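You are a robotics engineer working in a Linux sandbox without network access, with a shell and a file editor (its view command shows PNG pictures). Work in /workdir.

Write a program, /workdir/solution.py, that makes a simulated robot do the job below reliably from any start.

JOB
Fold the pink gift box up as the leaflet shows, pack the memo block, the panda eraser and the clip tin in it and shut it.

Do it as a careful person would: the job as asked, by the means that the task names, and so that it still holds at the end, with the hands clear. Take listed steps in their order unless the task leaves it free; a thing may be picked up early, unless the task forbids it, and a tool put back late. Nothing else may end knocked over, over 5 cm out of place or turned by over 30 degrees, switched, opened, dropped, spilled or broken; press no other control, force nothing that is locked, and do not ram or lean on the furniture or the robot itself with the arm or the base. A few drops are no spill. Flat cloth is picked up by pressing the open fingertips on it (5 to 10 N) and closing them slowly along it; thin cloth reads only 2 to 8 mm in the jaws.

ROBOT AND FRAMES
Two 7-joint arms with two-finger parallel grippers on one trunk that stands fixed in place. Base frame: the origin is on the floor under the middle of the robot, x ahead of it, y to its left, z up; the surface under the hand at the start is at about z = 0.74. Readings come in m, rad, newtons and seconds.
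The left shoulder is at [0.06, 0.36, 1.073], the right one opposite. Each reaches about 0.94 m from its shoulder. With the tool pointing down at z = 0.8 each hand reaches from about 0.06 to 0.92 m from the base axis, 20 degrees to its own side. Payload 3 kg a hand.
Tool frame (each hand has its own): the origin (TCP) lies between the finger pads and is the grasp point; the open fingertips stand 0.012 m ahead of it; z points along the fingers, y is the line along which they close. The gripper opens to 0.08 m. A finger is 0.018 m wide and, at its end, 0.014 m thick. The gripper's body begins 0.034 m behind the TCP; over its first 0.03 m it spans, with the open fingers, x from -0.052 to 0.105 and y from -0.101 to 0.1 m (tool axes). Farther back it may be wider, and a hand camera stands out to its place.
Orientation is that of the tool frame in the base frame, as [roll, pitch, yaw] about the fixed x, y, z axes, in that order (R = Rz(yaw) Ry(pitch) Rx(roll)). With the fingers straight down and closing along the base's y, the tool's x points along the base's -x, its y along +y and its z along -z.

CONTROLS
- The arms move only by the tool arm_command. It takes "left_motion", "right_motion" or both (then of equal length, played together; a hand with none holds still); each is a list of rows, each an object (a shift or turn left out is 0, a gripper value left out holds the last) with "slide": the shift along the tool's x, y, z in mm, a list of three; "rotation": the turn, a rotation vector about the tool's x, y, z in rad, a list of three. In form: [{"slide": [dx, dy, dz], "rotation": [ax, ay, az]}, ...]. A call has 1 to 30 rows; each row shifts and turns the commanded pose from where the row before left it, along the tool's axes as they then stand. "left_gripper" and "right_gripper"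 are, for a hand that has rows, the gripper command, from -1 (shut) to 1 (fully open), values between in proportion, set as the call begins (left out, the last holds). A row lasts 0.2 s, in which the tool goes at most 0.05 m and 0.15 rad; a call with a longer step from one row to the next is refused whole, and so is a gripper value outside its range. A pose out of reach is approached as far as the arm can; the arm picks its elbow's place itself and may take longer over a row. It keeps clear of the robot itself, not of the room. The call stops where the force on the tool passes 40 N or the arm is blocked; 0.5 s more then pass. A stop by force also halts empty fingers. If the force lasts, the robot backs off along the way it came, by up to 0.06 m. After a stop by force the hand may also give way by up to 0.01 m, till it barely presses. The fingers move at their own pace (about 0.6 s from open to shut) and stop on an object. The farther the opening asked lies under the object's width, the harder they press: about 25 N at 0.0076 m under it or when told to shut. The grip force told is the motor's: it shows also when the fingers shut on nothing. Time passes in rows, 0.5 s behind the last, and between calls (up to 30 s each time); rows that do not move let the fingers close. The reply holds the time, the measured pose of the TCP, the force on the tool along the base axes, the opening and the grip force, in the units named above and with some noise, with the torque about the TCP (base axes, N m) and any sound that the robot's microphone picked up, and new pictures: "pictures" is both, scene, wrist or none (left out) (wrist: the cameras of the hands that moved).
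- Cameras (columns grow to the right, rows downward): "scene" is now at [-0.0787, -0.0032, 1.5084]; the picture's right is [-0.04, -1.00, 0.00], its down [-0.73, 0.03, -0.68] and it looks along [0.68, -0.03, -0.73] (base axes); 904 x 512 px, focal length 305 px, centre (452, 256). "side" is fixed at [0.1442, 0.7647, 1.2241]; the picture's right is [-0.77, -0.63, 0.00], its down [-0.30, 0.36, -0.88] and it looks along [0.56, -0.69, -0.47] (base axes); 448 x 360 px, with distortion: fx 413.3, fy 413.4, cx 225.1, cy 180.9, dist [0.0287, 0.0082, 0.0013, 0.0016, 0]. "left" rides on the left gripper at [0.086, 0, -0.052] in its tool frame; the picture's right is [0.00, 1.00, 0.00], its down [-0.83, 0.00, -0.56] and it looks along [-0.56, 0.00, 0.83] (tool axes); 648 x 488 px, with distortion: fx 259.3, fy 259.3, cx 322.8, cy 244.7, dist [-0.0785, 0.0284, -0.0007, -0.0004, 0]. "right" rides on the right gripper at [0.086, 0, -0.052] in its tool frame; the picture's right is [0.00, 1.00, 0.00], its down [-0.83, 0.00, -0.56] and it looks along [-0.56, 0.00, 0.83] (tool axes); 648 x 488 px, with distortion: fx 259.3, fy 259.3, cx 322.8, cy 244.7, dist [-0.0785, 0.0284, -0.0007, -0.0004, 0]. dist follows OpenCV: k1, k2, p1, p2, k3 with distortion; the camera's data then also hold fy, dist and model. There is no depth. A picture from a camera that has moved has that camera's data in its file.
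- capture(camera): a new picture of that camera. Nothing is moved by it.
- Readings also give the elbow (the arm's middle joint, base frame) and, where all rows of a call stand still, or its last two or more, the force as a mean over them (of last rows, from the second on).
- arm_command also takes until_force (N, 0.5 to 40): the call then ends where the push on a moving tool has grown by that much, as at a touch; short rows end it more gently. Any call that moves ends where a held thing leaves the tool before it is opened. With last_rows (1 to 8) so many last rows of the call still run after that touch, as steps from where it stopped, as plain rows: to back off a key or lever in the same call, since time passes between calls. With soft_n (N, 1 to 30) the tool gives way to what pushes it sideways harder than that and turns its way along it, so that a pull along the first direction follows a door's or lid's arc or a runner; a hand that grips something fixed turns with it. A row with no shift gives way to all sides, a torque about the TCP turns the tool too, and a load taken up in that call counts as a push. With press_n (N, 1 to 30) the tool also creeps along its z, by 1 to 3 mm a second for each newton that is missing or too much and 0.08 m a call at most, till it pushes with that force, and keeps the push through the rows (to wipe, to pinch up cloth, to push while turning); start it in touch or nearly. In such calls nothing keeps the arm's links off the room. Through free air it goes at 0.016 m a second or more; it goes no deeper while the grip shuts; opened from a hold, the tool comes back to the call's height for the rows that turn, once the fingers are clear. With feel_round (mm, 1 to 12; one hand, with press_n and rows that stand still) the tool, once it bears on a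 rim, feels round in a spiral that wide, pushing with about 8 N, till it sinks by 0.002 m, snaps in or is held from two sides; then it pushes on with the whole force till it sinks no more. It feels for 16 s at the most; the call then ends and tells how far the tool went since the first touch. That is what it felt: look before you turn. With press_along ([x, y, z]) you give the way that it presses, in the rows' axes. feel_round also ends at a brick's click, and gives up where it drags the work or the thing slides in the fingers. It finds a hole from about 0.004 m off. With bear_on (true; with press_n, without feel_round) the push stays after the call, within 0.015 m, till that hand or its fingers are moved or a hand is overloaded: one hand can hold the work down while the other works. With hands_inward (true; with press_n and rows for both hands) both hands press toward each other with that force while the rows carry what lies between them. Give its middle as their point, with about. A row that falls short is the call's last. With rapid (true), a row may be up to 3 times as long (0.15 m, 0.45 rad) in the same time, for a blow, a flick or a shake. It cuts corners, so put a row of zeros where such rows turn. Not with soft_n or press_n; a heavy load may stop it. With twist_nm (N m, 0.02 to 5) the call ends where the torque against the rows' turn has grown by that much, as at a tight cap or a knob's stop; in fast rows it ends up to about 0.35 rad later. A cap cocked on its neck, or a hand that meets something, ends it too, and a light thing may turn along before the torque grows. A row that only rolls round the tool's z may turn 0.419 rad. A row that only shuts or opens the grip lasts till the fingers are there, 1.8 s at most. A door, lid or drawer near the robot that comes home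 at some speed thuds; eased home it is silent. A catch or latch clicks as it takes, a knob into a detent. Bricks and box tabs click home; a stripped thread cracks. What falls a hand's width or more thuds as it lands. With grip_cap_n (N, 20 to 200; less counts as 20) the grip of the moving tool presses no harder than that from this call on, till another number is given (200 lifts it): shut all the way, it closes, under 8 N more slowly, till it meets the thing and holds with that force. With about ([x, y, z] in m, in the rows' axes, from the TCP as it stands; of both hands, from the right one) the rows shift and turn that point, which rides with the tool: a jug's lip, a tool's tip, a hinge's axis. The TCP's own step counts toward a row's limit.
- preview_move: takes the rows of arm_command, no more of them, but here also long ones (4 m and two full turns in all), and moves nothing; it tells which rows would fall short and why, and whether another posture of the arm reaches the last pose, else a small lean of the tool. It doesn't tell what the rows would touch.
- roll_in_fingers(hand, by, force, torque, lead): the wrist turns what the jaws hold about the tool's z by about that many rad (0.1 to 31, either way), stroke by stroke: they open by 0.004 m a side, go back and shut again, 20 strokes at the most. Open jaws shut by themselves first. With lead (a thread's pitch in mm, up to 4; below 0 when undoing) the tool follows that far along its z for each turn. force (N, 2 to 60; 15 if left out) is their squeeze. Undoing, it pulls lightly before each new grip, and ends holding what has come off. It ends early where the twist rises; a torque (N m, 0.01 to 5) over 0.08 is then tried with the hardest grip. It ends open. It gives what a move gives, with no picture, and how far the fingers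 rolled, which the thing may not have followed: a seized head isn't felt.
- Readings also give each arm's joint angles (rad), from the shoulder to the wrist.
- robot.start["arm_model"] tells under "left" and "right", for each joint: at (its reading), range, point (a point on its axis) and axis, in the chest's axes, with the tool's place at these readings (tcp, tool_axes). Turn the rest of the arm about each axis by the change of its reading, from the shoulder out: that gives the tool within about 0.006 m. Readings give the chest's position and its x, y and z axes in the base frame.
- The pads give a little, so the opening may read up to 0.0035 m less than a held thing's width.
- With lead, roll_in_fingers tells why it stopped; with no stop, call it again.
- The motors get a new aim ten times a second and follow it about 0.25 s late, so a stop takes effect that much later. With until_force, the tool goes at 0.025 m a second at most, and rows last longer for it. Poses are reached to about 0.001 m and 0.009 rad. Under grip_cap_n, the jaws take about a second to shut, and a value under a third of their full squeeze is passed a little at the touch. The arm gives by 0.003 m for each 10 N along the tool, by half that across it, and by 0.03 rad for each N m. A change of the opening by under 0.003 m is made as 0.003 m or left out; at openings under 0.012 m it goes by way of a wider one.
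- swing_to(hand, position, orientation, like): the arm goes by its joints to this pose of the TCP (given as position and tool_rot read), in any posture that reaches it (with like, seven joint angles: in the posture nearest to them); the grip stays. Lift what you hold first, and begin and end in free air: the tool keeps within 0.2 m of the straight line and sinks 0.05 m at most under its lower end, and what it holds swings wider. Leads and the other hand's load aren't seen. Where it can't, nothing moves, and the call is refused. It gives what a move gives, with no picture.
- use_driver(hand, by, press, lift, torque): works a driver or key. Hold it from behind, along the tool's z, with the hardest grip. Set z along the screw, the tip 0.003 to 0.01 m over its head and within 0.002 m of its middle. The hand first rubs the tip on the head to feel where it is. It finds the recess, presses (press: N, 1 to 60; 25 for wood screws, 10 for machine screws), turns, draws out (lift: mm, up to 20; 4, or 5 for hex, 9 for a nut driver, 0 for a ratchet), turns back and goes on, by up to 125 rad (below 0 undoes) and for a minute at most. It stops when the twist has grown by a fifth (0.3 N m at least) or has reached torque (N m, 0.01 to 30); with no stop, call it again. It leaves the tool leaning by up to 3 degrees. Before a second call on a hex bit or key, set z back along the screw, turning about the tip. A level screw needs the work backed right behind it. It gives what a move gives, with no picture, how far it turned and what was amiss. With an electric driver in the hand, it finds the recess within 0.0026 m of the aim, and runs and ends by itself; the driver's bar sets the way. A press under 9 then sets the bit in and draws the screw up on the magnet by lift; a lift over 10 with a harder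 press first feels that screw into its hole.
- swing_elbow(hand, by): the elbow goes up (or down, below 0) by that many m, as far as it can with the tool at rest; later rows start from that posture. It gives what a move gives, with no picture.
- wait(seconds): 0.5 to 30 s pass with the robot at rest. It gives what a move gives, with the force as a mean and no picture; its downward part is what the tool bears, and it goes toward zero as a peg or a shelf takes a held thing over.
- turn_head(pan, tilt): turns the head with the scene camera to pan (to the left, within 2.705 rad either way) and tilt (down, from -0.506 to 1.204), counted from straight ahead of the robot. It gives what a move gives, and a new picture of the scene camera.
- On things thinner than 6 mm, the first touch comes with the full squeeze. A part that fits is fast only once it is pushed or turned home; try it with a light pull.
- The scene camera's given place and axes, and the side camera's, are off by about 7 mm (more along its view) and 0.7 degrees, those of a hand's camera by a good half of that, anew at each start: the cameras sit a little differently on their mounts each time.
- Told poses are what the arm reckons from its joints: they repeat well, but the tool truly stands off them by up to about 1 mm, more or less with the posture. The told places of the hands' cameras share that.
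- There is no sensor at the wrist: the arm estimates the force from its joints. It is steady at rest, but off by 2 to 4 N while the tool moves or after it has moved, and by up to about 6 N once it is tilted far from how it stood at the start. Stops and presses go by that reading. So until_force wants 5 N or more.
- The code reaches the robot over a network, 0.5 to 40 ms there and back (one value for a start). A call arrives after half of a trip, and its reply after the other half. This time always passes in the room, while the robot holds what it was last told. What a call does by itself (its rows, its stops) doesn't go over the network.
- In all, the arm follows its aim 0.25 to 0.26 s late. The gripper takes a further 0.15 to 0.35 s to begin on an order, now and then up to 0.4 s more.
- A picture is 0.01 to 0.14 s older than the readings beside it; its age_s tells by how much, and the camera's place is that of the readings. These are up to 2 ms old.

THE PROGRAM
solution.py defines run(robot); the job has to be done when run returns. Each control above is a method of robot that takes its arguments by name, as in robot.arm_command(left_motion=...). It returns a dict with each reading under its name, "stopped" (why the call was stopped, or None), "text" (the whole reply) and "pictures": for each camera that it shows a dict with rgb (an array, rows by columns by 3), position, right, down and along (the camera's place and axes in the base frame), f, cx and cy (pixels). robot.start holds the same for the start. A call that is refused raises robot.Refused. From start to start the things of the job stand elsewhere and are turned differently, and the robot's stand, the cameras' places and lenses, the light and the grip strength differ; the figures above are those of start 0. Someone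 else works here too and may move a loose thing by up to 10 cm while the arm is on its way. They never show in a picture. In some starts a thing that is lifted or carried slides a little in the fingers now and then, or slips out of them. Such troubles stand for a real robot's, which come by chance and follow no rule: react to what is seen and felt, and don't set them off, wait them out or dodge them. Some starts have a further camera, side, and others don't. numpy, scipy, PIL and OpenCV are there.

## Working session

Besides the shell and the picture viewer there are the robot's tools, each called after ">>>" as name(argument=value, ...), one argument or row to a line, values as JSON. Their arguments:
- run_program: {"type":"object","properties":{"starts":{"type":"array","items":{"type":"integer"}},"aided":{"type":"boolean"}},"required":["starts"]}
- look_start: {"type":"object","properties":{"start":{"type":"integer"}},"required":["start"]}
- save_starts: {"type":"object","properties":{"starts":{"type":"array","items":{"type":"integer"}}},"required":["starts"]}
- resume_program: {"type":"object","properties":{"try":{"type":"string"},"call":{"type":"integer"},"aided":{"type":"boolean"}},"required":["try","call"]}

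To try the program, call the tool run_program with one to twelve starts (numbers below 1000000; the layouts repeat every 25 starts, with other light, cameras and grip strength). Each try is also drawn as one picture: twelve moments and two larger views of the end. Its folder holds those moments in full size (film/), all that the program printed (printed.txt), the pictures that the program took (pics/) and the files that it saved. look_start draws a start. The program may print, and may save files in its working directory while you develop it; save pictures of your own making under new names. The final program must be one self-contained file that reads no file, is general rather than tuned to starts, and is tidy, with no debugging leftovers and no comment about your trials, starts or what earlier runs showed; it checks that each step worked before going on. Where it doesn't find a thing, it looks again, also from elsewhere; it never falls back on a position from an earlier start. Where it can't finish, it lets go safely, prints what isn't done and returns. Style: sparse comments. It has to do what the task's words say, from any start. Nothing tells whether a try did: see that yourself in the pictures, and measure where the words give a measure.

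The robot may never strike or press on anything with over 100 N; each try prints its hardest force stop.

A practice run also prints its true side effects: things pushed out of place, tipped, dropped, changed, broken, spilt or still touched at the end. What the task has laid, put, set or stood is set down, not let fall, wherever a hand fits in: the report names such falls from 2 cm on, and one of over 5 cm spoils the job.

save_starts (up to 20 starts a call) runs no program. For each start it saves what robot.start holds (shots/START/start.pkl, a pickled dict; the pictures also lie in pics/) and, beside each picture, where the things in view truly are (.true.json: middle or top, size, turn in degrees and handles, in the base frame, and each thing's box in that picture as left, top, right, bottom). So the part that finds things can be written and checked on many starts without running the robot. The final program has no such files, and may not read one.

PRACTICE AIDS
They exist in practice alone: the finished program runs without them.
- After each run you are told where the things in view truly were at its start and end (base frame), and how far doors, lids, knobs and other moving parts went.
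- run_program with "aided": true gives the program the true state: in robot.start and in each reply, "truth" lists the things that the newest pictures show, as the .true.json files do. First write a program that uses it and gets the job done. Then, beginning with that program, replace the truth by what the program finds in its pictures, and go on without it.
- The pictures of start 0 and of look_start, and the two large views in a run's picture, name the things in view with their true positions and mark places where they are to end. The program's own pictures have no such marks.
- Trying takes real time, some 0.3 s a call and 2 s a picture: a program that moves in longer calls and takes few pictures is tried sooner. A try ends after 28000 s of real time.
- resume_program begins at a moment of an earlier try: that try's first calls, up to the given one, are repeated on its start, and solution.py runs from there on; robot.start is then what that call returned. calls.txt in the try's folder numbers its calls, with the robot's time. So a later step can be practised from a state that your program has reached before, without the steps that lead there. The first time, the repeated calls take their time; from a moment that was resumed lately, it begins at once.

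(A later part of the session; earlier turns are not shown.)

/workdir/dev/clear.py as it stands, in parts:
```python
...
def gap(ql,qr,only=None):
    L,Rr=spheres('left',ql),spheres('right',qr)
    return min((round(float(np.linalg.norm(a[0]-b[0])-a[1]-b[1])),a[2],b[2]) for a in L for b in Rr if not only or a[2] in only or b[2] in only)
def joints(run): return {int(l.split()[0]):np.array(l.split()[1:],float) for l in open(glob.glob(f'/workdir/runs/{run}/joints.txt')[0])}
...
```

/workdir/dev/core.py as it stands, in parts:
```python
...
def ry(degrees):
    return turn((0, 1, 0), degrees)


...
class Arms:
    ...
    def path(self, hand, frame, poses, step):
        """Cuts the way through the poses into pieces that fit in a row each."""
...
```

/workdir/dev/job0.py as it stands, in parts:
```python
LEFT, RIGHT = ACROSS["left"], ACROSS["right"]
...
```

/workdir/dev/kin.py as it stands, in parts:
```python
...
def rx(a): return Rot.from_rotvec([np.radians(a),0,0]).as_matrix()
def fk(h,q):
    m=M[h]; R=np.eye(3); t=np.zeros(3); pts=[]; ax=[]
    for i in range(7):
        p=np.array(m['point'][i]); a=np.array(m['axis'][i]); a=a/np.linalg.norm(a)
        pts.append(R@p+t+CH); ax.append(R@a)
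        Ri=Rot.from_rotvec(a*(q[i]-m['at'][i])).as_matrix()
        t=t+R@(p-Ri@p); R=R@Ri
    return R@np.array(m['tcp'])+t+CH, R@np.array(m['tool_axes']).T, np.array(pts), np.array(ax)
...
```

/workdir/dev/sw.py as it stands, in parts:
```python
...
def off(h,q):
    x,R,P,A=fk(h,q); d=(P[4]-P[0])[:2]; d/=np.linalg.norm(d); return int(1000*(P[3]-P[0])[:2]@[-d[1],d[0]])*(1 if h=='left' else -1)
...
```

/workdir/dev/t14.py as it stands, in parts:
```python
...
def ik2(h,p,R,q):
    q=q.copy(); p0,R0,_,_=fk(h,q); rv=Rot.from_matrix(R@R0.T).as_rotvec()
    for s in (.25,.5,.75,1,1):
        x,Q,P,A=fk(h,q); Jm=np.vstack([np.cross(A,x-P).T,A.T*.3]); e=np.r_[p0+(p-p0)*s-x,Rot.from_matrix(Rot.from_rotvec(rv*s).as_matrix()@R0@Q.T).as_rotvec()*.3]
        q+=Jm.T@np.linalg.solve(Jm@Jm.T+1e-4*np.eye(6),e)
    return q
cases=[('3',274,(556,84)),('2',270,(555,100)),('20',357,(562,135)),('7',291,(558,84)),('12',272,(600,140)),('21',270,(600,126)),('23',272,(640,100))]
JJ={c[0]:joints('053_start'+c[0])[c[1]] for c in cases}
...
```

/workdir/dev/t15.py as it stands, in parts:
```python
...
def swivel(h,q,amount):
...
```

```bash
cd /workdir; cat build.sh dev/dbg.py dev/p.py dev/fault.py dev/lg.sh dev/clear.py dev/sw.py dev/kin.py dev/v.py; ls runs | tail -20
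```

```text
cd /workdir; cat dev/core.py dev/shape.py dev/see.py dev/job0.py dev/fold.py dev/pack.py dev/job1.py dev/dbg.py dev/p.py > solution.py; python3 -m py_compile solution.py

np.set_printoptions(precision=1,suppress=True,linewidth=200)
import pickle, time as _t
LOG=open('log.txt','w'); JNT=open('joints.txt','w')
def log(*a): print(*a,file=LOG,flush=True)
def say(*a): print(*a); log(*a)
def tname(n):
    n=n.replace('far ','right ').replace('near ','left ')
    return {'far':'right side','near':'left side','front':'front wall','back':'back wall','top':'wall top','inner':'inner wall','flap':'lid flap','right wing':'right lid wing','left wing':'left lid wing'}.get(n,n)
class Spy:
    def __init__(s,robot):
        s.r=robot; s.start=robot.start; s.Refused=robot.Refused; s.T={}; s.last={}; s.n=0; s.hard=0; s.seen=set(); s.job=None; s.upd(robot.start); s.time=0
    def upd(s,r):
        s.now={t['name'].replace('pink gift box ',''):t for t in r.get('truth') or []}
        s.T.update(s.now); s.time=r.get('time',s.__dict__.get('time',0))
    def changed(s,n,v):
        if abs(s.last.get(n,0)-v)<0.7: return False
        s.last[n]=v; return True
    def angles(s):
        return ' '.join(''.join(w[0] for w in n.split())+'=%.0f'%t['now'] for n,t in s.now.items() if 'now' in t and s.changed(n,t['now']))
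    def __getattr__(s,name):
        def call(**a):
            r=getattr(s.r,name)(**a); s.n+=1; s.upd(r)
            if 'left_joint angles' in r: print(s.n,*r['left_joint angles'],*r['right_joint angles'],file=JNT,flush=True)
            if name!='arm_command': log(s.n,name,a.get('camera',''),s.angles(),*re.findall('heard.*',r.get('text',''))); return r
            if 'passed its limit' in r['text']:
                s.hard+=1; say('HARD at call',s.n)
                if s.hard>6: raise SystemExit('hard stops')
            extra=' '.join(l for l in r['text'].split('\n') if not l.startswith(('time','chest','head pan','stops so')) and 'joints allow' not in l and 'still pressing' not in l and 'mean force' not in l and l.split(':')[0] not in s.start)
            if 'as much as was asked' in extra: extra='TOUCH'
            elif extra in s.seen: extra=extra[:25]
            s.seen.add(extra)
            F=s.job.box; b=s.now.get('pink gift box')
            for h in HANDS:
                if h+'_motion' in a:
                    q=1000*vec(*r[h+'_position']); Q=Rotation.from_euler('xyz',r[h+'_tool_rot']).as_matrix(); p,R=s.job.arms.aim[h]; e=F.axes.T@(q-p); ea=np.degrees(Rotation.from_matrix(R.T@Q).magnitude())
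                    log(s.n,h[0],F.into(q).round(1),'e%s'%e if abs(e).max()>1.5 else '','ea%.0f'%ea if ea>1.5 else '','F',(F.axes.T@vec(*r[h+'_force'])).round().astype(int),'w%.0f'%(1000*r[h+'_gripper_width'])+('/%.0fN'%r[h+'_gripper_force'] if r[h+'_gripper_force']>2 else ''),'|o%.0f'%np.linalg.norm(r[HANDS[h=='left']+'_force']),b and F.into(vec(*b['centre'])*1000).round().astype(int),b and '%.0f'%(b['yaw']-F.yaw),b and b['tilt'] or '',s.angles(),extra[:260])
            return r
        return call
    def true_frame(s):
        K={'pink gift box':(0,0),'right side':(91.5,0),'left side':(-91.5,0),'front wall':(0,-81.6),'back wall':(0,81.6)}
        g=lambda n:abs(s.now[n]['now'])<1 if n in s.now else False
        if g('back wall'): K['lid']=(0,130.6)
        if g('back wall') and g('lid'): K['lid flap']=(0,283.6)
        if g('front wall'): K['wall top']=(0,-130.5)
        P=[(K[n],(t.get('pivot') or t['centre'])[:2]) for n,t in s.now.items() if n in K]
        if len(P)<2: return None
        a=np.array([p[0] for p in P],float); b=1000*np.array([p[1] for p in P])
        a0,b0=a.mean(0),b.mean(0); za=(a-a0)@[1,1j]; zb=(b-b0)@[1,1j]; yaw=np.degrees(np.angle((zb*za.conj()).sum()))
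        return Frame(*(b0-rz(yaw)[:2,:2]@a0),740,yaw)
class DJob(Job):
    def __init__(s,robot):
        s.spy=Spy(robot); s.spy.job=s; super().__init__(s.spy); s.k=0
    def view(s,camera):
        v=super().view(camera); s.k+=1; t=s.spy.true_frame()
        pic={k:x for k,x in v.picture.items() if k!='rgb'}; pic['png']=cv2.imencode('.png',v.picture['rgb'])[1]
        pickle.dump(dict(camera=camera,pic=pic,mount=v.mount,box=(*s.box.origin,s.box.yaw),angles=s.angles,true=t and (*t.origin,t.yaw),truth=s.spy.now,call=s.spy.n,stage=getattr(s,'stage',''),mounts=s.mounts),open('v%03d.pkl'%s.k,'wb'))
        return v
    def fit(s,view,angles,loose):
        f=super().fit(view,angles,loose); loose=loose or [n for n in ('back','lid') if n in angles]; t=s.spy.true_frame()
        log('FIT v%d'%s.k,view.camera,'good' if f.good else 'BAD',f.matched,'%.2f'%f.share,'at',f.box.origin[:2],'%.1f'%f.box.yaw,'doubt',f.doubt[:3],t and 'err %s %.1f'%(t.into(f.box.origin)[:2],f.box.yaw-t.yaw),' '.join('%s=%.0f(%s)'%(n,f.angles[n],s.spy.now.get(tname(n),{}).get('now')) for n in loose))
        return f
    def sight(s,view,name,around,span):
        p=super().sight(view,name,around,span); t=s.spy.now.get(name)
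        log('ITEM v%d'%s.k,name,p and p.origin[:2],t and 'true %s z%.0f tilt %s'%(vec(*t['centre'][:2])*1000,t['centre'][2]*1000,t['tilt']),p and t and 'dyaw %.0f'%((p.yaw-t['yaw']+45)%90-45)); return p
    def calibrate(s):
        super().calibrate(); t=s.spy.true_frame()
        log('CAL',s.mounts['left'].round(2).tolist(),s.mounts['right'].round(2).tolist(),t and 'err %s %.1f'%(t.into(s.box.origin)[:2],s.box.yaw-t.yaw))
    def do(s,name,*a):
        s.stage=name; log('STAGE',name,a,'call',s.spy.n,'t=%.0f'%s.spy.time); getattr(s,name)(*a); log('DONE',name,'edge',s.edge,'goal',s.goal.origin[:2],'tray',s.tray_reach())
        pickle.dump(dict(box=(*s.box.origin,s.box.yaw),angles=s.angles,mounts=s.mounts,edge=s.edge,tray=s.tray and (*s.tray.origin,s.tray.yaw),goal=s.goal and (*s.goal.origin,s.goal.yaw),bearing=s.arms.bearing,items={k:(*p.origin,p.yaw) for k,p in s.items.items()}),open('state%03d.pkl'%s.spy.n,'wb'))
    def retreat(s):
        import sys
        say('RETREAT',repr(sys.exc_info()[1])[:90],'call',s.spy.n); super().retreat()
    def restore(s,path):
        d=pickle.load(open(path,'rb')); s.box=Frame(*d['box']); s.angles=d['angles']; s.mounts=d['mounts']; s.edge=d['edge']; s.tray=Frame(*d['tray']); s.goal=Frame(*d['goal'])
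        s.arms.bearing=set(d['bearing']); s.items={k:Frame(*p) for k,p in d['items'].items()}; s.spy.n=int(path[-7:-4])

STAGES=[('prepare',),('fold_sides',),('fold_ears',1),('fold_ears',-1),('raise_front',),('roll_front',),('fold_lid',),('fold_back',),('pack_all',),('shut',)]
RESUME=None
def run(robot):
    j=DJob(robot); todo=STAGES
    if RESUME: j.restore('/workdir/runs/'+RESUME[0]); todo=STAGES[RESUME[1]:RESUME[2]]
    try:
        for s in todo: j.do(*s)
        say('all done t=%.0f'%j.spy.time)
    except (Failed,Stuck) as e: say('FAILED in',j.stage,e,'call',j.spy.n)
s=open('/workdir/solution.py').read()
def sub(a,b):
    global s
    assert s.count(a)==1,a
    s=s.replace(a,b)
sub("for extra in (0, 2, 4):","for extra in self.extras():")
sub("""tip(92, 91), tip(88.5, 85), tip(82, 79.5), tip(74.5, 76), tip(63.5 - extra, 75), step=2)""","""*[tip(92, 91), tip(88.5, 85), tip(82, 79.5), tip(74.5, 76), tip(63.5 - extra, 75)][:1 if extra<0 else 9], step=2)""")
sub("""        for z in (18, 12, 6):
""","""        if self.fault('roll'): raise Stuck('injected')
        for z in (18, 12, 6):
""")
sub("""    def retreat(s):
""","""    def fault(s,kind):
        mode=int(1e4*s.spy.start['left_position'][0])%3; done=s.__dict__.setdefault('faults',set())
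        if kind in done or kind not in (('roll','local'),('outer',),('roll','outer'))[mode]: return False
        done.add(kind); say('INJECT',kind); return True
    def extras(s): return (-28,2,4) if s.fault('local') else (-28,) if s.fault('outer') else (0,2,4)
    def retreat(s):
""")
open('/workdir/solution.py','w').write(s)
#!/bin/sh
# lg.sh run from to [width]
awk -v a=$2 -v b=$3 '{ if ($1 ~ /^[0-9]+$/) n=$1; if (n>=a && n<=b && $2!="capture" && !($2=="wait" && NF==2)) print }' /workdir/runs/*$1/log.txt | sed 's/  */ /g; s/\[ /[/g; s/ \]/]/g; s/(the readings.*//' | cut -c1-${4:-170}
import sys,re,glob; sys.path.insert(0,'/workdir/dev')
from kin import *
np.set_printoptions(precision=0,suppress=True,linewidth=170)
def spheres(h,q):
    x,R,P,A=fk(h,q); P=P*1000; x=x*1000; S=[]
    w=P[4]; z=A[4]*np.sign(A[4]@(w-P[3])); y=A[5]*(1 if h=="right" else -1)
    for a,b,r in ((85,0,46),(85,-50,40),(78,-100,36),(55,-150,40),(20,-210,55),(0,-270,58),(0,-330,60),(15,0,52),(-5,0,48)): S.append((w+a*y+b*z,r,'fore'))
    S.append((P[3],70,'elbow'))
    for d,r in ((115,46),(160,46),(210,46),(240,42)): S.append((x-R[:,2]*d,r,'wrist'))
    S.append(((w+x-R[:,2]*210)/2,48,'wrist'))
    for yy in (-75,-38,0,38,75):
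        for d in (60,85): S.append((x-R[:,2]*d+R[:,1]*yy,28,'hand'))
    S.append((x-R[:,2]*65+R[:,0]*82,24,'cam'))
    return S
def gap(ql,qr,only=None):
    L,Rr=spheres('left',ql),spheres('right',qr)
    return min((round(float(np.linalg.norm(a[0]-b[0])-a[1]-b[1])),a[2],b[2]) for a in L for b in Rr if not only or a[2] in only or b[2] in only)
def joints(run): return {int(l.split()[0]):np.array(l.split()[1:],float) for l in open(glob.glob(f'/workdir/runs/{run}/joints.txt')[0])}
if __name__=='__main__':
    for run in sys.argv[1:]:
        J=joints(run); st={int(m[1]):m[0] for m in re.findall(r'STAGE (\w+) .* call (\d+)',open(f'/workdir/runs/{run}/log.txt').read())}
        best={}
        for n,q in J.items():
            s=max(k for k in st if k<n); g=gap(q[:7],q[7:]); best.setdefault(s,[]).append((g,n))
        print(run,' | '.join('%s %d %s/%s @%d'%(st[s][:9],*min(v)[0],min(v)[1]) for s,v in best.items() if min(v)[0][0]<60))
import sys; sys.path.insert(0,'/workdir/dev')
from clear import *
def off(h,q):
    x,R,P,A=fk(h,q); d=(P[4]-P[0])[:2]; d/=np.linalg.norm(d); return int(1000*(P[3]-P[0])[:2]@[-d[1],d[0]])*(1 if h=='left' else -1)
if __name__=='__main__':
  for run in sys.argv[1:]:
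    J=joints(run); st={int(m[1]):m[0] for m in re.findall(r'STAGE (\w+) .* call (\d+)',open(f'/workdir/runs/{run}/log.txt').read())}
    ks=sorted(st)+[9999]; out=[]
    for a,b in zip(ks,ks[1:]):
        L=[off('left',q[:7]) for n,q in J.items() if a<n<=b]; Rr=[off('right',q[7:]) for n,q in J.items() if a<n<=b]
        out.append('%s L%d..%d R%d..%d'%(st[a][-4:],min(L),max(L),min(Rr),max(Rr)))
    print(run,*out,sep='|')
import numpy as np,pickle
from scipy.spatial.transform import Rotation as Rot
from scipy.optimize import least_squares
st=pickle.load(open('/workdir/shots/0/start.pkl','rb')); M=st['arm_model']; CH=np.array(st['chest position'])
DOWN=np.array([[-1.,0,0],[0,1,0],[0,0,-1]])
def rz(a): return Rot.from_rotvec([0,0,np.radians(a)]).as_matrix()
def ry(a): return Rot.from_rotvec([0,np.radians(a),0]).as_matrix()
def rx(a): return Rot.from_rotvec([np.radians(a),0,0]).as_matrix()
def fk(h,q):
    m=M[h]; R=np.eye(3); t=np.zeros(3); pts=[]; ax=[]
    for i in range(7):
        p=np.array(m['point'][i]); a=np.array(m['axis'][i]); a=a/np.linalg.norm(a)
        pts.append(R@p+t+CH); ax.append(R@a)
        Ri=Rot.from_rotvec(a*(q[i]-m['at'][i])).as_matrix()
        t=t+R@(p-Ri@p); R=R@Ri
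    return R@np.array(m['tcp'])+t+CH, R@np.array(m['tool_axes']).T, np.array(pts), np.array(ax)
def ik(h,p,R,q0=None,w=0.02):
    m=M[h]; q=np.array(m['at'] if q0 is None else q0); lo,hi=np.array(m['range']).T; lo=lo.copy(); lo[3]=0.47
    ref=np.array([0,0,0,2,0,1,-0.8]); W=np.array([.3,.3,1,.1,.5,.1,.1])
    p0,R0,_,_=fk(h,q); rv=Rot.from_matrix(R@R0.T).as_rotvec()
    for s in list(np.linspace(0.1,1,10))+[1]*25:
        pt=p0+(p-p0)*s; Rt=Rot.from_rotvec(rv*s).as_matrix()@R0
        for k in range(2):
            x,Q,P,A=fk(h,q); J=np.vstack([np.cross(A,x-P).T,A.T*.3]); e=np.r_[pt-x,Rot.from_matrix(Rt@Q.T).as_rotvec()*.3]
            free=np.ones(7)
            for it in range(2):
                Jf=J*free; Ji=Jf.T@np.linalg.inv(Jf@Jf.T+1e-4*np.eye(6))
                dq=Ji@e+(np.diag(free)-Ji@Jf)@(W*(ref-q))*.3
                free=free*((q+dq>lo)&(q+dq<hi))
            q=np.clip(q+np.clip(dq,-.3,.3),lo,hi)
    x,Q,P,A=fk(h,q)
    return q,np.linalg.norm(x-p)*1000,np.degrees(Rot.from_matrix(R@Q.T).magnitude()),P
if __name__=='__main__':
  np.set_printoptions(precision=2,suppress=True,linewidth=150)
  def t(name,h,p,R):
    for c in ((585,200),(555,240),(500,180)):
        q,e,a,P=ik(h,np.array([c[0]+p[0],c[1]+p[1],740+p[2]])/1000,R); print(name,c,q,'err %.0f %.1f'%(e,a),'slack %.0f'%(719-np.linalg.norm(P[4]-P[0])*1000))
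  t('hold38','right',(20,-160,17),rx(38)@rz(-90)@DOWN)
  t('hold20','right',(20,-160,17),rx(20)@rz(-90)@DOWN)
  t('hold0','right',(20,-160,17),rz(90)@DOWN)
  t('ear25','right',(140,-120,40),rx(25)@rz(-90)@DOWN)
  t('ear15o','right',(140,-120,40),rx(15)@rz(90)@DOWN)
  t('ear15o','right',(100,-120,40),rx(15)@rz(90)@DOWN)
  t('ear15o','right',(82,-40,40),rx(15)@rz(90)@DOWN)
  t('roll','right',(0,-70,30),DOWN)
  t('far','left',(158,0,12),ry(15)@rz(-90)@DOWN)
  t('near','left',(-158,0,12),ry(-15)@rz(-90)@DOWN)
  t('lhold','left',(20,200,15),rz(-90)@DOWN)
import sys
exec(open('/workdir/dev/lib.py').read())
ims=[]; sc=float(sys.argv[2])
for a in sys.argv[3:]:
    run,k=a.split(':'); d=load(run,int(k)); v=d['view']
    f=Fit([v],d['box'],d['angles'],{n:6 for n in PANELS if n in d['angles'] or PANELS[n][0] in d['angles']})
    im=draw(v,f,0,2)[-int(2*v.size[1]):]; im=cv2.resize(im,None,fx=sc/2,fy=sc/2,interpolation=cv2.INTER_AREA); cv2.putText(im,a+' %.2f'%f.share,(3,14),0,.5,(255,0,0),1); ims.append(im)
h=min(i.shape[0] for i in ims); sheet([i[:h] for i in ims],int(sys.argv[1]))
050_start4
051_start4
052_start4
053_start12
053_start2
053_start20
053_start21
053_start23
053_start3
053_start4
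053_start7
054_start3
055_start0
055_start10
055_start12
055_start19
055_start20
055_start3
055_start4
055_start7
```

```bash
cd /workdir; cat dev/t15.py dev/t14.py dev/lib.py; python dev/clear.py 055_start{0,3,4,7,10,12,19,20}; python dev/sw.py 055_start{0,3,4,7,10,12,19,20}
```

```text
exec(open('/workdir/dev/t14.py').read().split('for name,rR')[0])
def swivel(h,q,amount):
    q=q.copy(); x0,R0,_,_=fk(h,q); last=None
    for i in range(int(abs(amount)/0.05)):
        x,Q,P,A=fk(h,q); Jm=np.vstack([np.cross(A,x-P).T,A.T*.3]); n=np.linalg.svd(Jm)[2][-1]
        if last is None:
            d=fk(h,q+1e-3*n)[2][3]-P[3]; n*=np.sign(d[1])*np.sign(amount)
        else: n*=np.sign(n@last)
        last=n; q=ik2(h,x0,R0,q+0.05*n)
    return q
for r,n,box in cases[:5]:
    J=JJ[r]; x,R,_,_=fk('right',J[7:]); o=x-np.array([0,.165,.017]); P=lambda u,v,z:o+np.array([u,v,z])/1000
    for sl,sr in ((0,0),(0.5,0),(1,0),(-.5,0),(0,.5),(0,-.5),(0,-1)):
        qr=swivel('right',J[7:],sr); ql=swivel('left',ik2('left',P(-148,254,12),rx(-15)@LEFT,J[:7]),sl); g=[]; el=fk('left',ql)[2][3]*1000
        for u,z in ((-148,12),(-128,42),(-105,43),(-72,28),(72,28),(148,12)):
            ql=ik2('left',P(u,254,z),rx(-15)@LEFT,ql); g.append(gap(ql,qr)[0])
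        print(r,sl,sr,g,el,fk('right',qr)[2][3]*1000)
import sys,itertools; sys.path.insert(0,'/workdir/dev')
from clear import *
LEFT,RIGHT=rz(-90)@DOWN,rz(90)@DOWN
def ik2(h,p,R,q):
    q=q.copy(); p0,R0,_,_=fk(h,q); rv=Rot.from_matrix(R@R0.T).as_rotvec()
    for s in (.25,.5,.75,1,1):
        x,Q,P,A=fk(h,q); Jm=np.vstack([np.cross(A,x-P).T,A.T*.3]); e=np.r_[p0+(p-p0)*s-x,Rot.from_matrix(Rot.from_rotvec(rv*s).as_matrix()@R0@Q.T).as_rotvec()*.3]
        q+=Jm.T@np.linalg.solve(Jm@Jm.T+1e-4*np.eye(6),e)
    return q
cases=[('3',274,(556,84)),('2',270,(555,100)),('20',357,(562,135)),('7',291,(558,84)),('12',272,(600,140)),('21',270,(600,126)),('23',272,(640,100))]
JJ={c[0]:joints('053_start'+c[0])[c[1]] for c in cases}
for name,rR,du,tilt,lean in [('now',rx(18),0,-10,0),('',rx(18),0,-17,0),('',rx(18),0,-17,-8),('',rx(18),0,-10,-8),('',rx(18),0,-10,-14),('',rx(18),0,-4,-10),('r22',rx(22),0,-17,0),('r22',rx(22),0,-20,0),('r22',rx(22),0,-17,-8),('r18 du15',rx(18),15,-17,0),('rback6',ry(-6)@rx(18),0,-17,0),('rfwd5',ry(5)@rx(18),0,-17,0)]:
    out=[]
    for r,n,box in cases:
        J=JJ[r]; x,R,_,_=fk('right',J[7:]); o=x-np.array([0,.165,.017]); P=lambda u,v,z:o+np.array([u,v,z])/1000
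        qr=ik2('right',P(du,165,17),rR@RIGHT,J[7:]); ql=J[:7]; g=[]
        for u,z in ((-148,12),(-128,42),(-105,43),(-72,28)):
            ql=ik2('left',P(u,254,z),ry(lean)@rx(tilt)@LEFT,ql); g.append(gap(ql,qr)[0])
        out.append(g)
    print(name,tilt,lean,'min',np.min(out,0),'mean',np.mean(out,0))
import pickle,json,glob,time
for f in ('core','shape','see'): exec(open(f'/workdir/dev/{f}.py').read())
np.set_printoptions(precision=2,suppress=True,linewidth=200)
def shot(n):
    s=pickle.load(open(f'/workdir/shots/{n}/start.pkl','rb')); T={}
    for f in glob.glob(f'/workdir/shots/{n}/pics/*.true.json'): T.update({t['name']:t for t in json.load(open(f))['things']})
    return s,T
def draw(view,fit,k=0,sc=1):
    im=cv2.resize(view.picture['rgb'][...,::-1].copy(),None,fx=sc,fy=sc,interpolation=cv2.INTER_CUBIC)
    v=view.moved(fit.mounts)
    for g in v.project(placed(fit.box,folded(fit.angles),EDGE_NAMES,EDGE_POINTS+1.5*UP)): cv2.circle(im,tuple(np.round((g+.5)*sc-.5).astype(int).tolist()),1,(255,0,0),-1)
    o=sum(len(p[0]) for p in fit.pairs[:k])
    for g,e in zip(fit.pairs[k][3],fit.miss[o:]): cv2.circle(im,tuple(np.round((g+.5)*sc-.5).astype(int).tolist()),2,(0,255,0) if abs(e)<1.5 else (0,0,255),-1)
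    return cv2.rotate(im,cv2.ROTATE_180)
def load(run,k):
    d=pickle.load(open(glob.glob(f'/workdir/runs/*{run}*/v{k:03d}.pkl')[0],'rb')); p=dict(d['pic']); p['rgb']=cv2.imdecode(p.pop('png'),1)
    d['view']=View(d['camera'],p,d['mount']); d['box']=Frame(*d['box']); d['true']=d['true'] and Frame(*d['true']); return d
def sheet(ims,cols):
    while len(ims)%cols: ims.append(ims[0]*0)
    cv2.imwrite('/workdir/pics/a.png',np.vstack([np.hstack(ims[i:i+cols]) for i in range(0,len(ims),cols)]))
055_start0 fold_side 24 fore/wrist @52 | fold_ears 56 fore/wrist @114 | fold_ears 47 fore/fore @126 | raise_fro 22 hand/hand @166 | roll_fron 44 fore/hand @232 | fold_lid 26 fore/wrist @269 | fold_back 16 hand/fore @327 | shut 37 fore/fore @429
055_start3 fold_side 45 fore/fore @100 | fold_ears 37 fore/fore @138 | raise_fro 22 hand/hand @212 | roll_fron 58 fore/fore @301 | fold_lid 24 fore/fore @361 | fold_back 17 hand/fore @400 | pack_all 40 fore/fore @441 | shut 10 hand/fore @572
055_start4 fold_side 10 fore/wrist @144 | fold_ears 37 fore/wrist @170 | fold_ears 38 fore/fore @182 | raise_fro 12 hand/hand @226 | roll_fron 19 fore/hand @310 | fold_lid -2 fore/wrist @405 | fold_back 25 fore/fore @425 | pack_all 50 fore/wrist @500 | shut 17 hand/wrist @558
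055_start7 fold_side 34 fore/wrist @52 | fold_ears 47 fore/fore @160 | raise_fro 21 hand/hand @201 | roll_fron 52 fore/fore @307 | fold_lid 21 fore/fore @363 | fold_back 17 hand/fore @448 | pack_all 59 fore/wrist @497 | shut 11 hand/fore @584
055_start10 fold_ears 49 fore/fore @158 | raise_fro 22 hand/hand @199 | fold_lid 35 fore/fore @340 | fold_back 23 hand/fore @360 | shut 50 fore/fore @461
055_start12 fold_side 29 fore/wrist @63 | fold_ears 37 fore/fore @137 | raise_fro 25 hand/hand @177 | roll_fron 50 fore/hand @242 | fold_lid 30 fore/wrist @280 | fold_back 23 hand/fore @346 | pack_all 47 fore/fore @374 | shut 9 hand/fore @492
055_start19 fold_side 39 fore/wrist @51 | fold_ears 47 fore/fore @127 | raise_fro 22 hand/hand @168 | fold_lid 26 fore/fore @287 | fold_back 14 hand/fore @353 | pack_all 58 fore/fore @382 | shut 21 fore/fore @464
055_start20 fold_side 26 fore/wrist @44 | fold_ears 53 fore/wrist @106 | fold_ears 43 fore/fore @118 | raise_fro 23 fore/hand @159 | fold_lid 27 fore/wrist @241 | pack_all 52 fore/wrist @368 | shut 17 hand/wrist @462
055_start0|pare L-5..11 R9..58|ides L0..38 R19..69|ears L-4..3 R28..51|ears L-4..0 R46..64|ront L-4..3 R13..46|ront L-4..-1 R-46..90|_lid L-3..110 R-51..0|back L-37..89 R0..67|_all L-6..-6 R-21..64|shut L-33..29 R0..162
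055_start3|pare L-15..18 R0..17|ides L3..40 R7..46|ears L3..27 R22..30|ears L7..20 R25..47|ront L19..32 R0..29|ront L14..24 R-70..72|_lid L0..109 R-83..-17|back L-41..93 R-17..20|_all L-13..5 R-89..10|shut L-38..35 R-63..129
055_start4|pare L-26..10 R3..44|ides L-23..9 R23..56|ears L-39..-8 R27..44|ears L-40..-11 R40..59|ront L-45..-28 R9..42|ront L-39..-24 R-48..84|_lid L-188..0 R-54..22|back L-187..22 R21..120|_all L-33..-31 R3..117|shut L-34..276 R26..215
055_start7|pare L-6..7 R-16..41|ides L1..43 R18..70|ears L3..17 R30..49|ears L4..10 R43..62|ront L10..22 R11..45|ront L9..16 R-74..88|_lid L1..138 R-83..-13|back L-42..104 R-13..37|_all L-7..-7 R-27..33|shut L-39..36 R-8..156
055_start10|pare L4..58 R3..48|ides L25..58 R30..65|ears L13..54 R44..51|ears L15..41 R44..64|ront L37..47 R12..45|ront L24..38 R-47..90|_lid L13..117 R-53..1|back L1..82 R1..62|_all L1..1 R-32..60|shut L-35..43 R-6..155
055_start12|pare L-6..23 R0..20|ides L9..40 R20..39|ears L3..27 R26..31|ears L4..18 R23..51|ront L18..29 R1..32|ront L13..20 R-37..69|_lid L6..111 R-51..0|back L2..84 R-61..32|_all L2..2 R-50..29|shut L-19..42 R-49..80
055_start19|pare L-17..15 R7..48|ides L6..38 R31..65|ears L5..28 R44..52|ears L7..20 R44..63|ront L20..32 R13..45|ront L14..22 R-45..90|_lid L2..132 R-55..-1|back L-29..95 R-1..60|_all L-5..-4 R-35..57|shut L-28..32 R-23..111
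055_start20|pare L-12..0 R-2..54|ides L0..33 R37..62|ears L0..6 R43..50|ears L-2..0 R36..63|ront L-1..5 R10..46|ront L0..0 R-16..83|_lid L-2..109 R-21..17|back L-38..92 R15..123|_all L-5..-5 R-5..119|shut L-22..28 R31..201
```

```bash
cd /workdir; cat > dev/t16.py <<'EOF'
exec(open('/workdir/dev/t15.py').read().split('for r,n,box in cases[:5]')[0])
from sw import off
np.set_printoptions(precision=2,suppress=True,linewidth=190)
def setoff(h,q,want):
    sg=1 if h=='left' else -1
    for i in range(120):
        o=off(h,q)
        if abs(o-want)<6: break
        q=swivel(h,q,0.051*sg*np.sign(want-o))
    return q
if __name__=='__main__':
 for r,n,box in cases[:5]:
    J=JJ[r]; x,R,_,_=fk('right',J[7:]); o=x-np.array([0,.165,.017]); P=lambda u,v,z:o+np.array([u,v,z])/1000
    for sl,sr in ((0,-50),(0,0),(0,50),(0,100),(35,0),(35,50),(60,0),(60,50)):
        qr=setoff('right',J[7:],sr); ql=setoff('left',ik2('left',P(-125,254,110),rx(-17)@LEFT,J[:7]),sl); q0=ql.copy(); g=[]; j6=[]
        for u,z in ((-148,12),(-128,42),(-105,43),(-72,28),(72,28),(148,12)):
            ql=ik2('left',P(u,254,z),rx(-17)@LEFT,ql); g.append(gap(ql,qr)[0]); j6.append(ql[5])
        print(r,sl,sr,g,'j6 %.2f'%min(j6),q0,qr)
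EOF
python dev/t16.py; python -c "
import sys; sys.path.insert(0,'dev')
from kin import *
print(np.round(M['left']['range'],2).tolist(),np.round(M['right']['range'],2).tolist())"
```

```text
3 0 -50 [-5, -4, -11, -23, 31, 53] j6 0.05 [-0.86  0.    0.89  2.76  0.7   0.47 -2.18] [ 1.14  1.16 -0.42  1.19  0.89  0.73 -1.22]
3 0 0 [11, 16, 12, 4, 31, 53] j6 0.05 [-0.86  0.    0.89  2.76  0.7   0.47 -2.18] [ 0.84  1.1   0.04  1.23  0.32  0.59 -0.98]
3 0 50 [38, 44, 42, 35, 31, 53] j6 0.05 [-0.86  0.    0.89  2.76  0.7   0.47 -2.18] [ 0.59  1.15  0.37  1.24 -0.18  0.57 -0.73]
3 0 100 [70, 73, 73, 70, 31, 53] j6 0.05 [-0.86  0.    0.89  2.76  0.7   0.47 -2.18] [ 0.29  1.37  0.88  1.18 -0.93  0.74 -0.41]
3 35 0 [27, 27, 21, 10, 36, 54] j6 0.04 [-1.6   0.1   1.59  2.78  0.5   0.41 -2.04] [ 0.84  1.1   0.04  1.23  0.32  0.59 -0.98]
3 35 50 [52, 54, 49, 41, 36, 54] j6 0.04 [-1.6   0.1   1.59  2.78  0.5   0.41 -2.04] [ 0.59  1.15  0.37  1.24 -0.18  0.57 -0.73]
3 60 0 [40, 37, 29, 16, 40, 55] j6 0.03 [-1.62  0.18  1.57  2.79  0.31  0.38 -1.91] [ 0.84  1.1   0.04  1.23  0.32  0.59 -0.98]
3 60 50 [63, 63, 57, 46, 40, 55] j6 0.03 [-1.62  0.18  1.57  2.79  0.31  0.38 -1.91] [ 0.59  1.15  0.37  1.24 -0.18  0.57 -0.73]
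2 0 -50 [-14, -9, -14, -24, 30, 55] j6 0.07 [-0.73  0.02  0.75  2.75  0.68  0.46 -2.17] [ 1.14  1.18 -0.43  1.16  0.89  0.73 -1.18]
2 0 0 [4, 12, 10, 4, 30, 55] j6 0.07 [-0.73  0.02  0.75  2.75  0.68  0.46 -2.17] [ 0.84  1.12  0.03  1.2   0.32  0.59 -0.95]
2 0 50 [34, 43, 42, 36, 30, 55] j6 0.07 [-0.73  0.02  0.75  2.75  0.68  0.46 -2.17] [ 0.58  1.17  0.39  1.21 -0.22  0.58 -0.68]
2 0 100 [69, 72, 72, 66, 30, 55] j6 0.07 [-0.73  0.02  0.75  2.75  0.68  0.46 -2.17] [ 0.29  1.4   0.91  1.15 -0.97  0.76 -0.38]
2 35 0 [38, 36, 28, 16, 40, 55] j6 0.04 [-1.48  0.1   1.47  2.77  0.51  0.42 -2.06] [ 0.84  1.12  0.03  1.2   0.32  0.59 -0.95]
2 35 50 [64, 64, 58, 48, 40, 55] j6 0.04 [-1.48  0.1   1.47  2.77  0.51  0.42 -2.06] [ 0.58  1.17  0.39  1.21 -0.22  0.58 -0.68]
2 60 0 [42, 39, 30, 18, 41, 56] j6 0.04 [-1.57  0.19  1.51  2.78  0.3   0.38 -1.9 ] [ 0.84  1.12  0.03  1.2   0.32  0.59 -0.95]
2 60 50 [67, 67, 60, 50, 41, 56] j6 0.04 [-1.57  0.19  1.51  2.78  0.3   0.38 -1.9 ] [ 0.58  1.17  0.39  1.21 -0.22  0.58 -0.68]
20 0 -50 [-18, -9, -11, -17, 26, 54] j6 0.13 [-0.68  0.02  0.61  2.73  0.63  0.5  -2.22] [ 1.2   1.36 -0.64  0.9   1.05  0.9  -1.11]
20 0 0 [1, 12, 11, 7, 26, 54] j6 0.13 [-0.68  0.02  0.61  2.73  0.63  0.5  -2.22] [ 0.91  1.25 -0.04  0.95  0.36  0.72 -0.91]
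20 0 50 [40, 50, 50, 46, 26, 54] j6 0.13 [-0.68  0.02  0.61  2.73  0.63  0.5  -2.22] [ 0.57  1.34  0.58  0.95 -0.47  0.74 -0.58]
20 0 100 [64, 72, 72, 57, 26, 54] j6 0.13 [-0.68  0.02  0.61  2.73  0.63  0.5  -2.22] [ 0.33  1.89  1.73  0.88 -1.8   1.2  -0.39]
20 35 0 [40, 38, 31, 19, 38, 53] j6 0.09 [-1.52  0.1   1.41  2.75  0.47  0.45 -2.11] [ 0.91  1.25 -0.04  0.95  0.36  0.72 -0.91]
20 35 50 [69, 72, 68, 59, 38, 53] j6 0.09 [-1.52  0.1   1.41  2.75  0.47  0.45 -2.11] [ 0.57  1.34  0.58  0.95 -0.47  0.74 -0.58]
20 60 0 [41, 39, 31, 20, 38, 53] j6 0.09 [-1.63  0.19  1.48  2.76  0.27  0.42 -1.97] [ 0.91  1.25 -0.04  0.95  0.36  0.72 -0.91]
20 60 50 [69, 72, 69, 59, 38, 53] j6 0.09 [-1.63  0.19  1.48  2.76  0.27  0.42 -1.97] [ 0.57  1.34  0.58  0.95 -0.47  0.74 -0.58]
7 0 -50 [-9, -6, -12, -24, 31, 55] j6 0.07 [-0.76  0.03  0.79  2.74  0.67  0.46 -2.16] [ 1.13  1.18 -0.42  1.16  0.89  0.73 -1.2 ]
7 0 0 [8, 14, 11, 4, 31, 55] j6 0.07 [-0.76  0.03  0.79  2.74  0.67  0.46 -2.16] [ 0.83  1.11  0.04  1.21  0.31  0.59 -0.97]
7 0 50 [37, 44, 43, 37, 31, 55] j6 0.07 [-0.76  0.03  0.79  2.74  0.67  0.46 -2.16] [ 0.57  1.17  0.4   1.21 -0.23  0.58 -0.7 ]
7 0 100 [70, 73, 73, 70, 31, 55] j6 0.07 [-0.76  0.03  0.79  2.74  0.67  0.46 -2.16] [ 0.28  1.4   0.92  1.16 -0.97  0.76 -0.39]
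7 35 0 [42, 39, 30, 18, 41, 56] j6 0.04 [-1.42  0.1   1.42  2.76  0.52  0.42 -2.05] [ 0.83  1.11  0.04  1.21  0.31  0.59 -0.97]
7 35 50 [67, 67, 60, 50, 41, 56] j6 0.04 [-1.42  0.1   1.42  2.76  0.52  0.42 -2.05] [ 0.57  1.17  0.4   1.21 -0.23  0.58 -0.7 ]
7 60 0 [43, 40, 31, 18, 42, 56] j6 0.04 [-1.52  0.18  1.48  2.77  0.31  0.38 -1.91] [ 0.83  1.11  0.04  1.21  0.31  0.59 -0.97]
7 60 50 [68, 68, 61, 50, 42, 56] j6 0.04 [-1.52  0.18  1.48  2.77  0.31  0.38 -1.91] [ 0.57  1.17  0.4   1.21 -0.23  0.58 -0.7 ]
12 0 -50 [-13, 0, 0, -2, 27, 58] j6 0.20 [-0.53  0.05  0.4   2.7   0.59  0.51 -2.23] [ 1.24  1.76 -1.55  0.61  1.93  1.21 -1.02]
12 0 0 [13, 25, 26, 24, 27, 58] j6 0.20 [-0.53  0.05  0.4   2.7   0.59  0.51 -2.23] [ 0.83  1.39  0.12  0.69  0.12  0.81 -0.8 ]
12 0 50 [46, 58, 58, 49, 27, 58] j6 0.20 [-0.53  0.05  0.4   2.7   0.59  0.51 -2.23] [ 0.55  1.96  2.1   0.62 -2.06  1.25 -0.52]
12 0 100 [46, 58, 58, 49, 27, 58] j6 0.20 [-0.53  0.05  0.4   2.7   0.59  0.51 -2.23] [ 0.55  1.96  2.1   0.62 -2.06  1.25 -0.52]
12 35 0 [46, 47, 41, 32, 37, 54] j6 0.13 [-1.34  0.11  1.18  2.71  0.43  0.47 -2.12] [ 0.83  1.39  0.12  0.69  0.12  0.81 -0.8 ]
12 35 50 [69, 73, 72, 65, 37, 54] j6 0.13 [-1.34  0.11  1.18  2.71  0.43  0.47 -2.12] [ 0.55  1.96  2.1   0.62 -2.06  1.25 -0.52]
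12 60 0 [54, 52, 46, 35, 39, 55] j6 0.13 [-1.53  0.19  1.34  2.72  0.26  0.45 -1.99] [ 0.83  1.39  0.12  0.69  0.12  0.81 -0.8 ]
12 60 50 [69, 73, 72, 69, 39, 55] j6 0.13 [-1.53  0.19  1.34  2.72  0.26  0.45 -1.99] [ 0.55  1.96  2.1   0.62 -2.06  1.25 -0.52]
[[-2.86, 2.86], [-1.73, 1.73], [-2.86, 2.86], [0.1, 3.04], [-2.86, 2.86], [-0.58, 3.12], [-3.65, 2.08]] [[-2.86, 2.86], [-1.73, 1.73], [-2.86, 2.86], [0.1, 3.04], [-2.86, 2.86], [-0.58, 3.12], [-3.65, 2.08]]
```

```bash
cd /workdir; cat > dev/t17.py <<'EOF'
exec(open('/workdir/dev/t16.py').read().split("if __name__")[0])
def smin(h,q):
    x,Q,P,A=fk(h,q); return np.linalg.svd(np.vstack([np.cross(A,x-P).T,A.T*.3]))[1][-1]
for run,a,b in (('055_start19',276,284),('055_start7',352,360),('053_start2',268,274),('053_start20',355,360)):
    J=joints(run); print(run,[(n,round(smin('left',J[n][:7]),3)) for n in range(a,b) if n in J])
for r,n,box in (cases[0],cases[2],cases[4]):
    J=JJ[r]; x,R,_,_=fk('right',J[7:]); o=x-np.array([0,.165,.017]); P=lambda u,v,z:o+np.array([u,v,z])/1000
    qr=setoff('right',J[7:],50)
    for tilt,lean,sl in ((-17,0,0),(-17,0,35),(-17,0,100),(-10,0,-30),(-10,0,0),(-10,0,35),(-10,-6,0),(-10,-6,35),(-5,0,0),(-5,0,35)):
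        Q=ry(lean)@rx(tilt)@LEFT
        ql=setoff('left',ik2('left',P(-125,254,110),Q,J[:7]),sl); g=[]; j6=[]; sm=[]
        for u,z in ((-148,12),(-128,42),(-105,43),(-72,28),(72,28),(148,12)):
            ql=ik2('left',P(u,254,z),Q,ql); g.append(gap(ql,qr)[0]); j6.append(ql[5]); sm.append(smin('left',ql))
        print(r,tilt,lean,sl,g,'j6 %.2f'%min(j6),'smin %.3f'%min(sm))
EOF
python dev/t17.py; dev/lg.sh 055_start19 274 284 150; dev/lg.sh 055_start7 352 358 150
```

```text
055_start19 [(276, np.float64(0.077)), (277, np.float64(0.078)), (278, np.float64(0.076)), (279, np.float64(0.076)), (280, np.float64(0.077)), (281, np.float64(0.077)), (282, np.float64(0.078)), (283, np.float64(0.078))]
055_start7 [(352, np.float64(0.073)), (353, np.float64(0.075)), (354, np.float64(0.076)), (355, np.float64(0.076)), (356, np.float64(0.076)), (357, np.float64(0.076)), (358, np.float64(0.076)), (359, np.float64(0.076))]
053_start2 [(268, np.float64(0.055)), (269, np.float64(0.066)), (270, np.float64(0.067)), (271, np.float64(0.079)), (272, np.float64(0.094)), (273, np.float64(0.094))]
053_start20 [(355, np.float64(0.134)), (356, np.float64(0.132)), (357, np.float64(0.058)), (358, np.float64(0.107)), (359, np.float64(0.107))]
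3 -17 0 0 [38, 44, 42, 35, 31, 53] j6 0.05 smin 0.068
3 -17 0 35 [52, 54, 49, 41, 36, 54] j6 0.04 smin 0.073
3 -17 0 100 [71, 73, 72, 59, 49, 57] j6 0.03 smin 0.074
3 -10 0 -30 [9, 9, 13, 6, 6, 24] j6 0.46 smin 0.073
3 -10 0 0 [41, 39, 32, 20, 13, 31] j6 0.00 smin 0.060
3 -10 0 35 [63, 67, 66, 51, 35, 38] j6 0.01 smin 0.058
3 -10 -6 0 [31, 30, 21, 6, 0, 16] j6 -0.17 smin 0.052
3 -10 -6 35 [64, 66, 52, 33, 19, 19] j6 -0.17 smin 0.055
3 -5 0 0 [58, 54, 41, 25, 9, 18] j6 -0.01 smin 0.054
3 -5 0 35 [58, 62, 62, 58, 52, 37] j6 0.09 smin 0.040
20 -17 0 0 [40, 50, 50, 46, 26, 54] j6 0.13 smin 0.066
20 -17 0 35 [69, 72, 68, 59, 38, 53] j6 0.09 smin 0.078
20 -17 0 100 [69, 72, 72, 69, 45, 55] j6 0.09 smin 0.078
20 -10 0 -30 [15, 22, 26, 4, 7, 26] j6 0.44 smin 0.072
20 -10 0 0 [30, 35, 31, 22, 3, 30] j6 0.05 smin 0.061
20 -10 0 35 [62, 66, 65, 52, 25, 33] j6 0.04 smin 0.062
20 -10 -6 0 [20, 26, 22, 13, -8, 17] j6 -0.12 smin 0.045
20 -10 -6 35 [62, 59, 49, 32, 8, 16] j6 -0.13 smin 0.059
20 -5 0 0 [45, 41, 32, 17, -7, 14] j6 0.02 smin 0.058
20 -5 0 35 [56, 61, 60, 57, 31, 26] j6 0.06 smin 0.045
12 -17 0 0 [46, 58, 58, 49, 27, 58] j6 0.20 smin 0.065
12 -17 0 35 [69, 73, 72, 65, 37, 54] j6 0.13 smin 0.082
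12 -17 0 100 [69, 73, 72, 70, 46, 57] j6 0.14 smin 0.083
12 -10 0 -30 [24, 32, 27, 2, 8, 23] j6 0.49 smin 0.080
12 -10 0 0 [47, 49, 44, 35, 7, 31] j6 0.08 smin 0.068
12 -10 0 35 [62, 66, 66, 63, 29, 36] j6 0.09 smin 0.065
12 -10 -6 0 [38, 41, 36, 25, -4, 18] j6 -0.09 smin 0.054
12 -10 -6 35 [62, 68, 65, 48, 15, 19] j6 -0.09 smin 0.060
12 -5 0 0 [57, 55, 45, 31, -2, 16] j6 0.04 smin 0.062
12 -5 0 35 [57, 61, 61, 58, 30, 27] j6 0.11 smin 0.049
274 swing_elbow 
275 l [-145.6 254.9 29.8] F [0 -1 0] w0/20N |o27 [2 1 2] 1 
276 l [-145.7 254.4 20.1] F [-1 -1 0] w0/20N |o27 [2 1 2] 1 
277 l [-145.5 254.9 14.6] e[-0. -0.2 4.9] F [0 -1 -1] w0/20N |o27 [2 1 2] 1 TOUCH
278 l [-145.3 255.4 15.] F [0 0 -1] w0/20N |o26 [2 1 2] 1 
279 l [-145.7 255.2 15.5] F [0 -1 -2] w0/20N |o26 [2 1 2] 1 
280 l [-141.4 255.3 15.3] e[-10.9 0.2 0.2] F [-2 -1 -2] w0/20N |o25 [2 1 2] 1 TOUCH
HARD at call 281
281 l [-140.9 255.5 16.4] e[-4.5 0.4 1.4] F [1 0 0] w10 |o1 [4 -1 2] -0 llw=1 stopped in row 6 (left hand): the force on the tool passed its limit at 
RETREAT Stuck('stopped in row 6 (left hand): the force on the tool passed its limit at 40 N (the r call 281
HARD at call 282
282 l [-141.1 254.7 14.4] e[-0.2 -0.8 -135.6] F [0 -1 0] w0 |o2 [4 0 1] -0 stopped in row 1 (left hand): the force on the tool passed its limit at 40 
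283 r [1. 165.9 42.3] e[1.1 2. 25.3] F [0 1 -2] w30 |o2 [4 0 2] -0 
284 r [1.2 165.2 149.7] F [1 1 -1] w30 |o2 [4 0 2] -0 
352 l [-145.1 254.8 29.5] F [-1 1 4] w0/31N |o27 [2 0 2] 1 
353 l [-145.4 254.8 19.5] F [-1 1 2] w0/31N |o27 [2 0 2] 1 
354 l [-146. 254.7 14.6] e[-0.5 -0.4 4.9] F [-2 0 2] w0/31N |o27 [2 0 2] 1 TOUCH
355 l [-144.8 255.2 15.2] F [0 0 2] w0/31N |o27 [2 0 2] 1 
356 l [-144.9 255.2 15.2] F [0 0 2] w0/31N |o27 [2 0 2] 1 
HARD at call 357
357 l [-144.3 255.2 15.] e[-13.8 0.1 -0.1] F [0 1 4] w10 |o3 [2 -2 2] 0 stopped in row 3 (left hand): the force on the tool passed its limit at 40 N 
RETREAT Stuck('stopped in row 3 (left hand): the force on the tool passed its limit at 40 N (the r call 357
HARD at call 358
358 l [-143.9 254.4 14.7] e[0.4 -0.8 -135.3] F [0 0 3] w0 |o2 [2 -2 2] 0 stopped in row 1 (left ha
```

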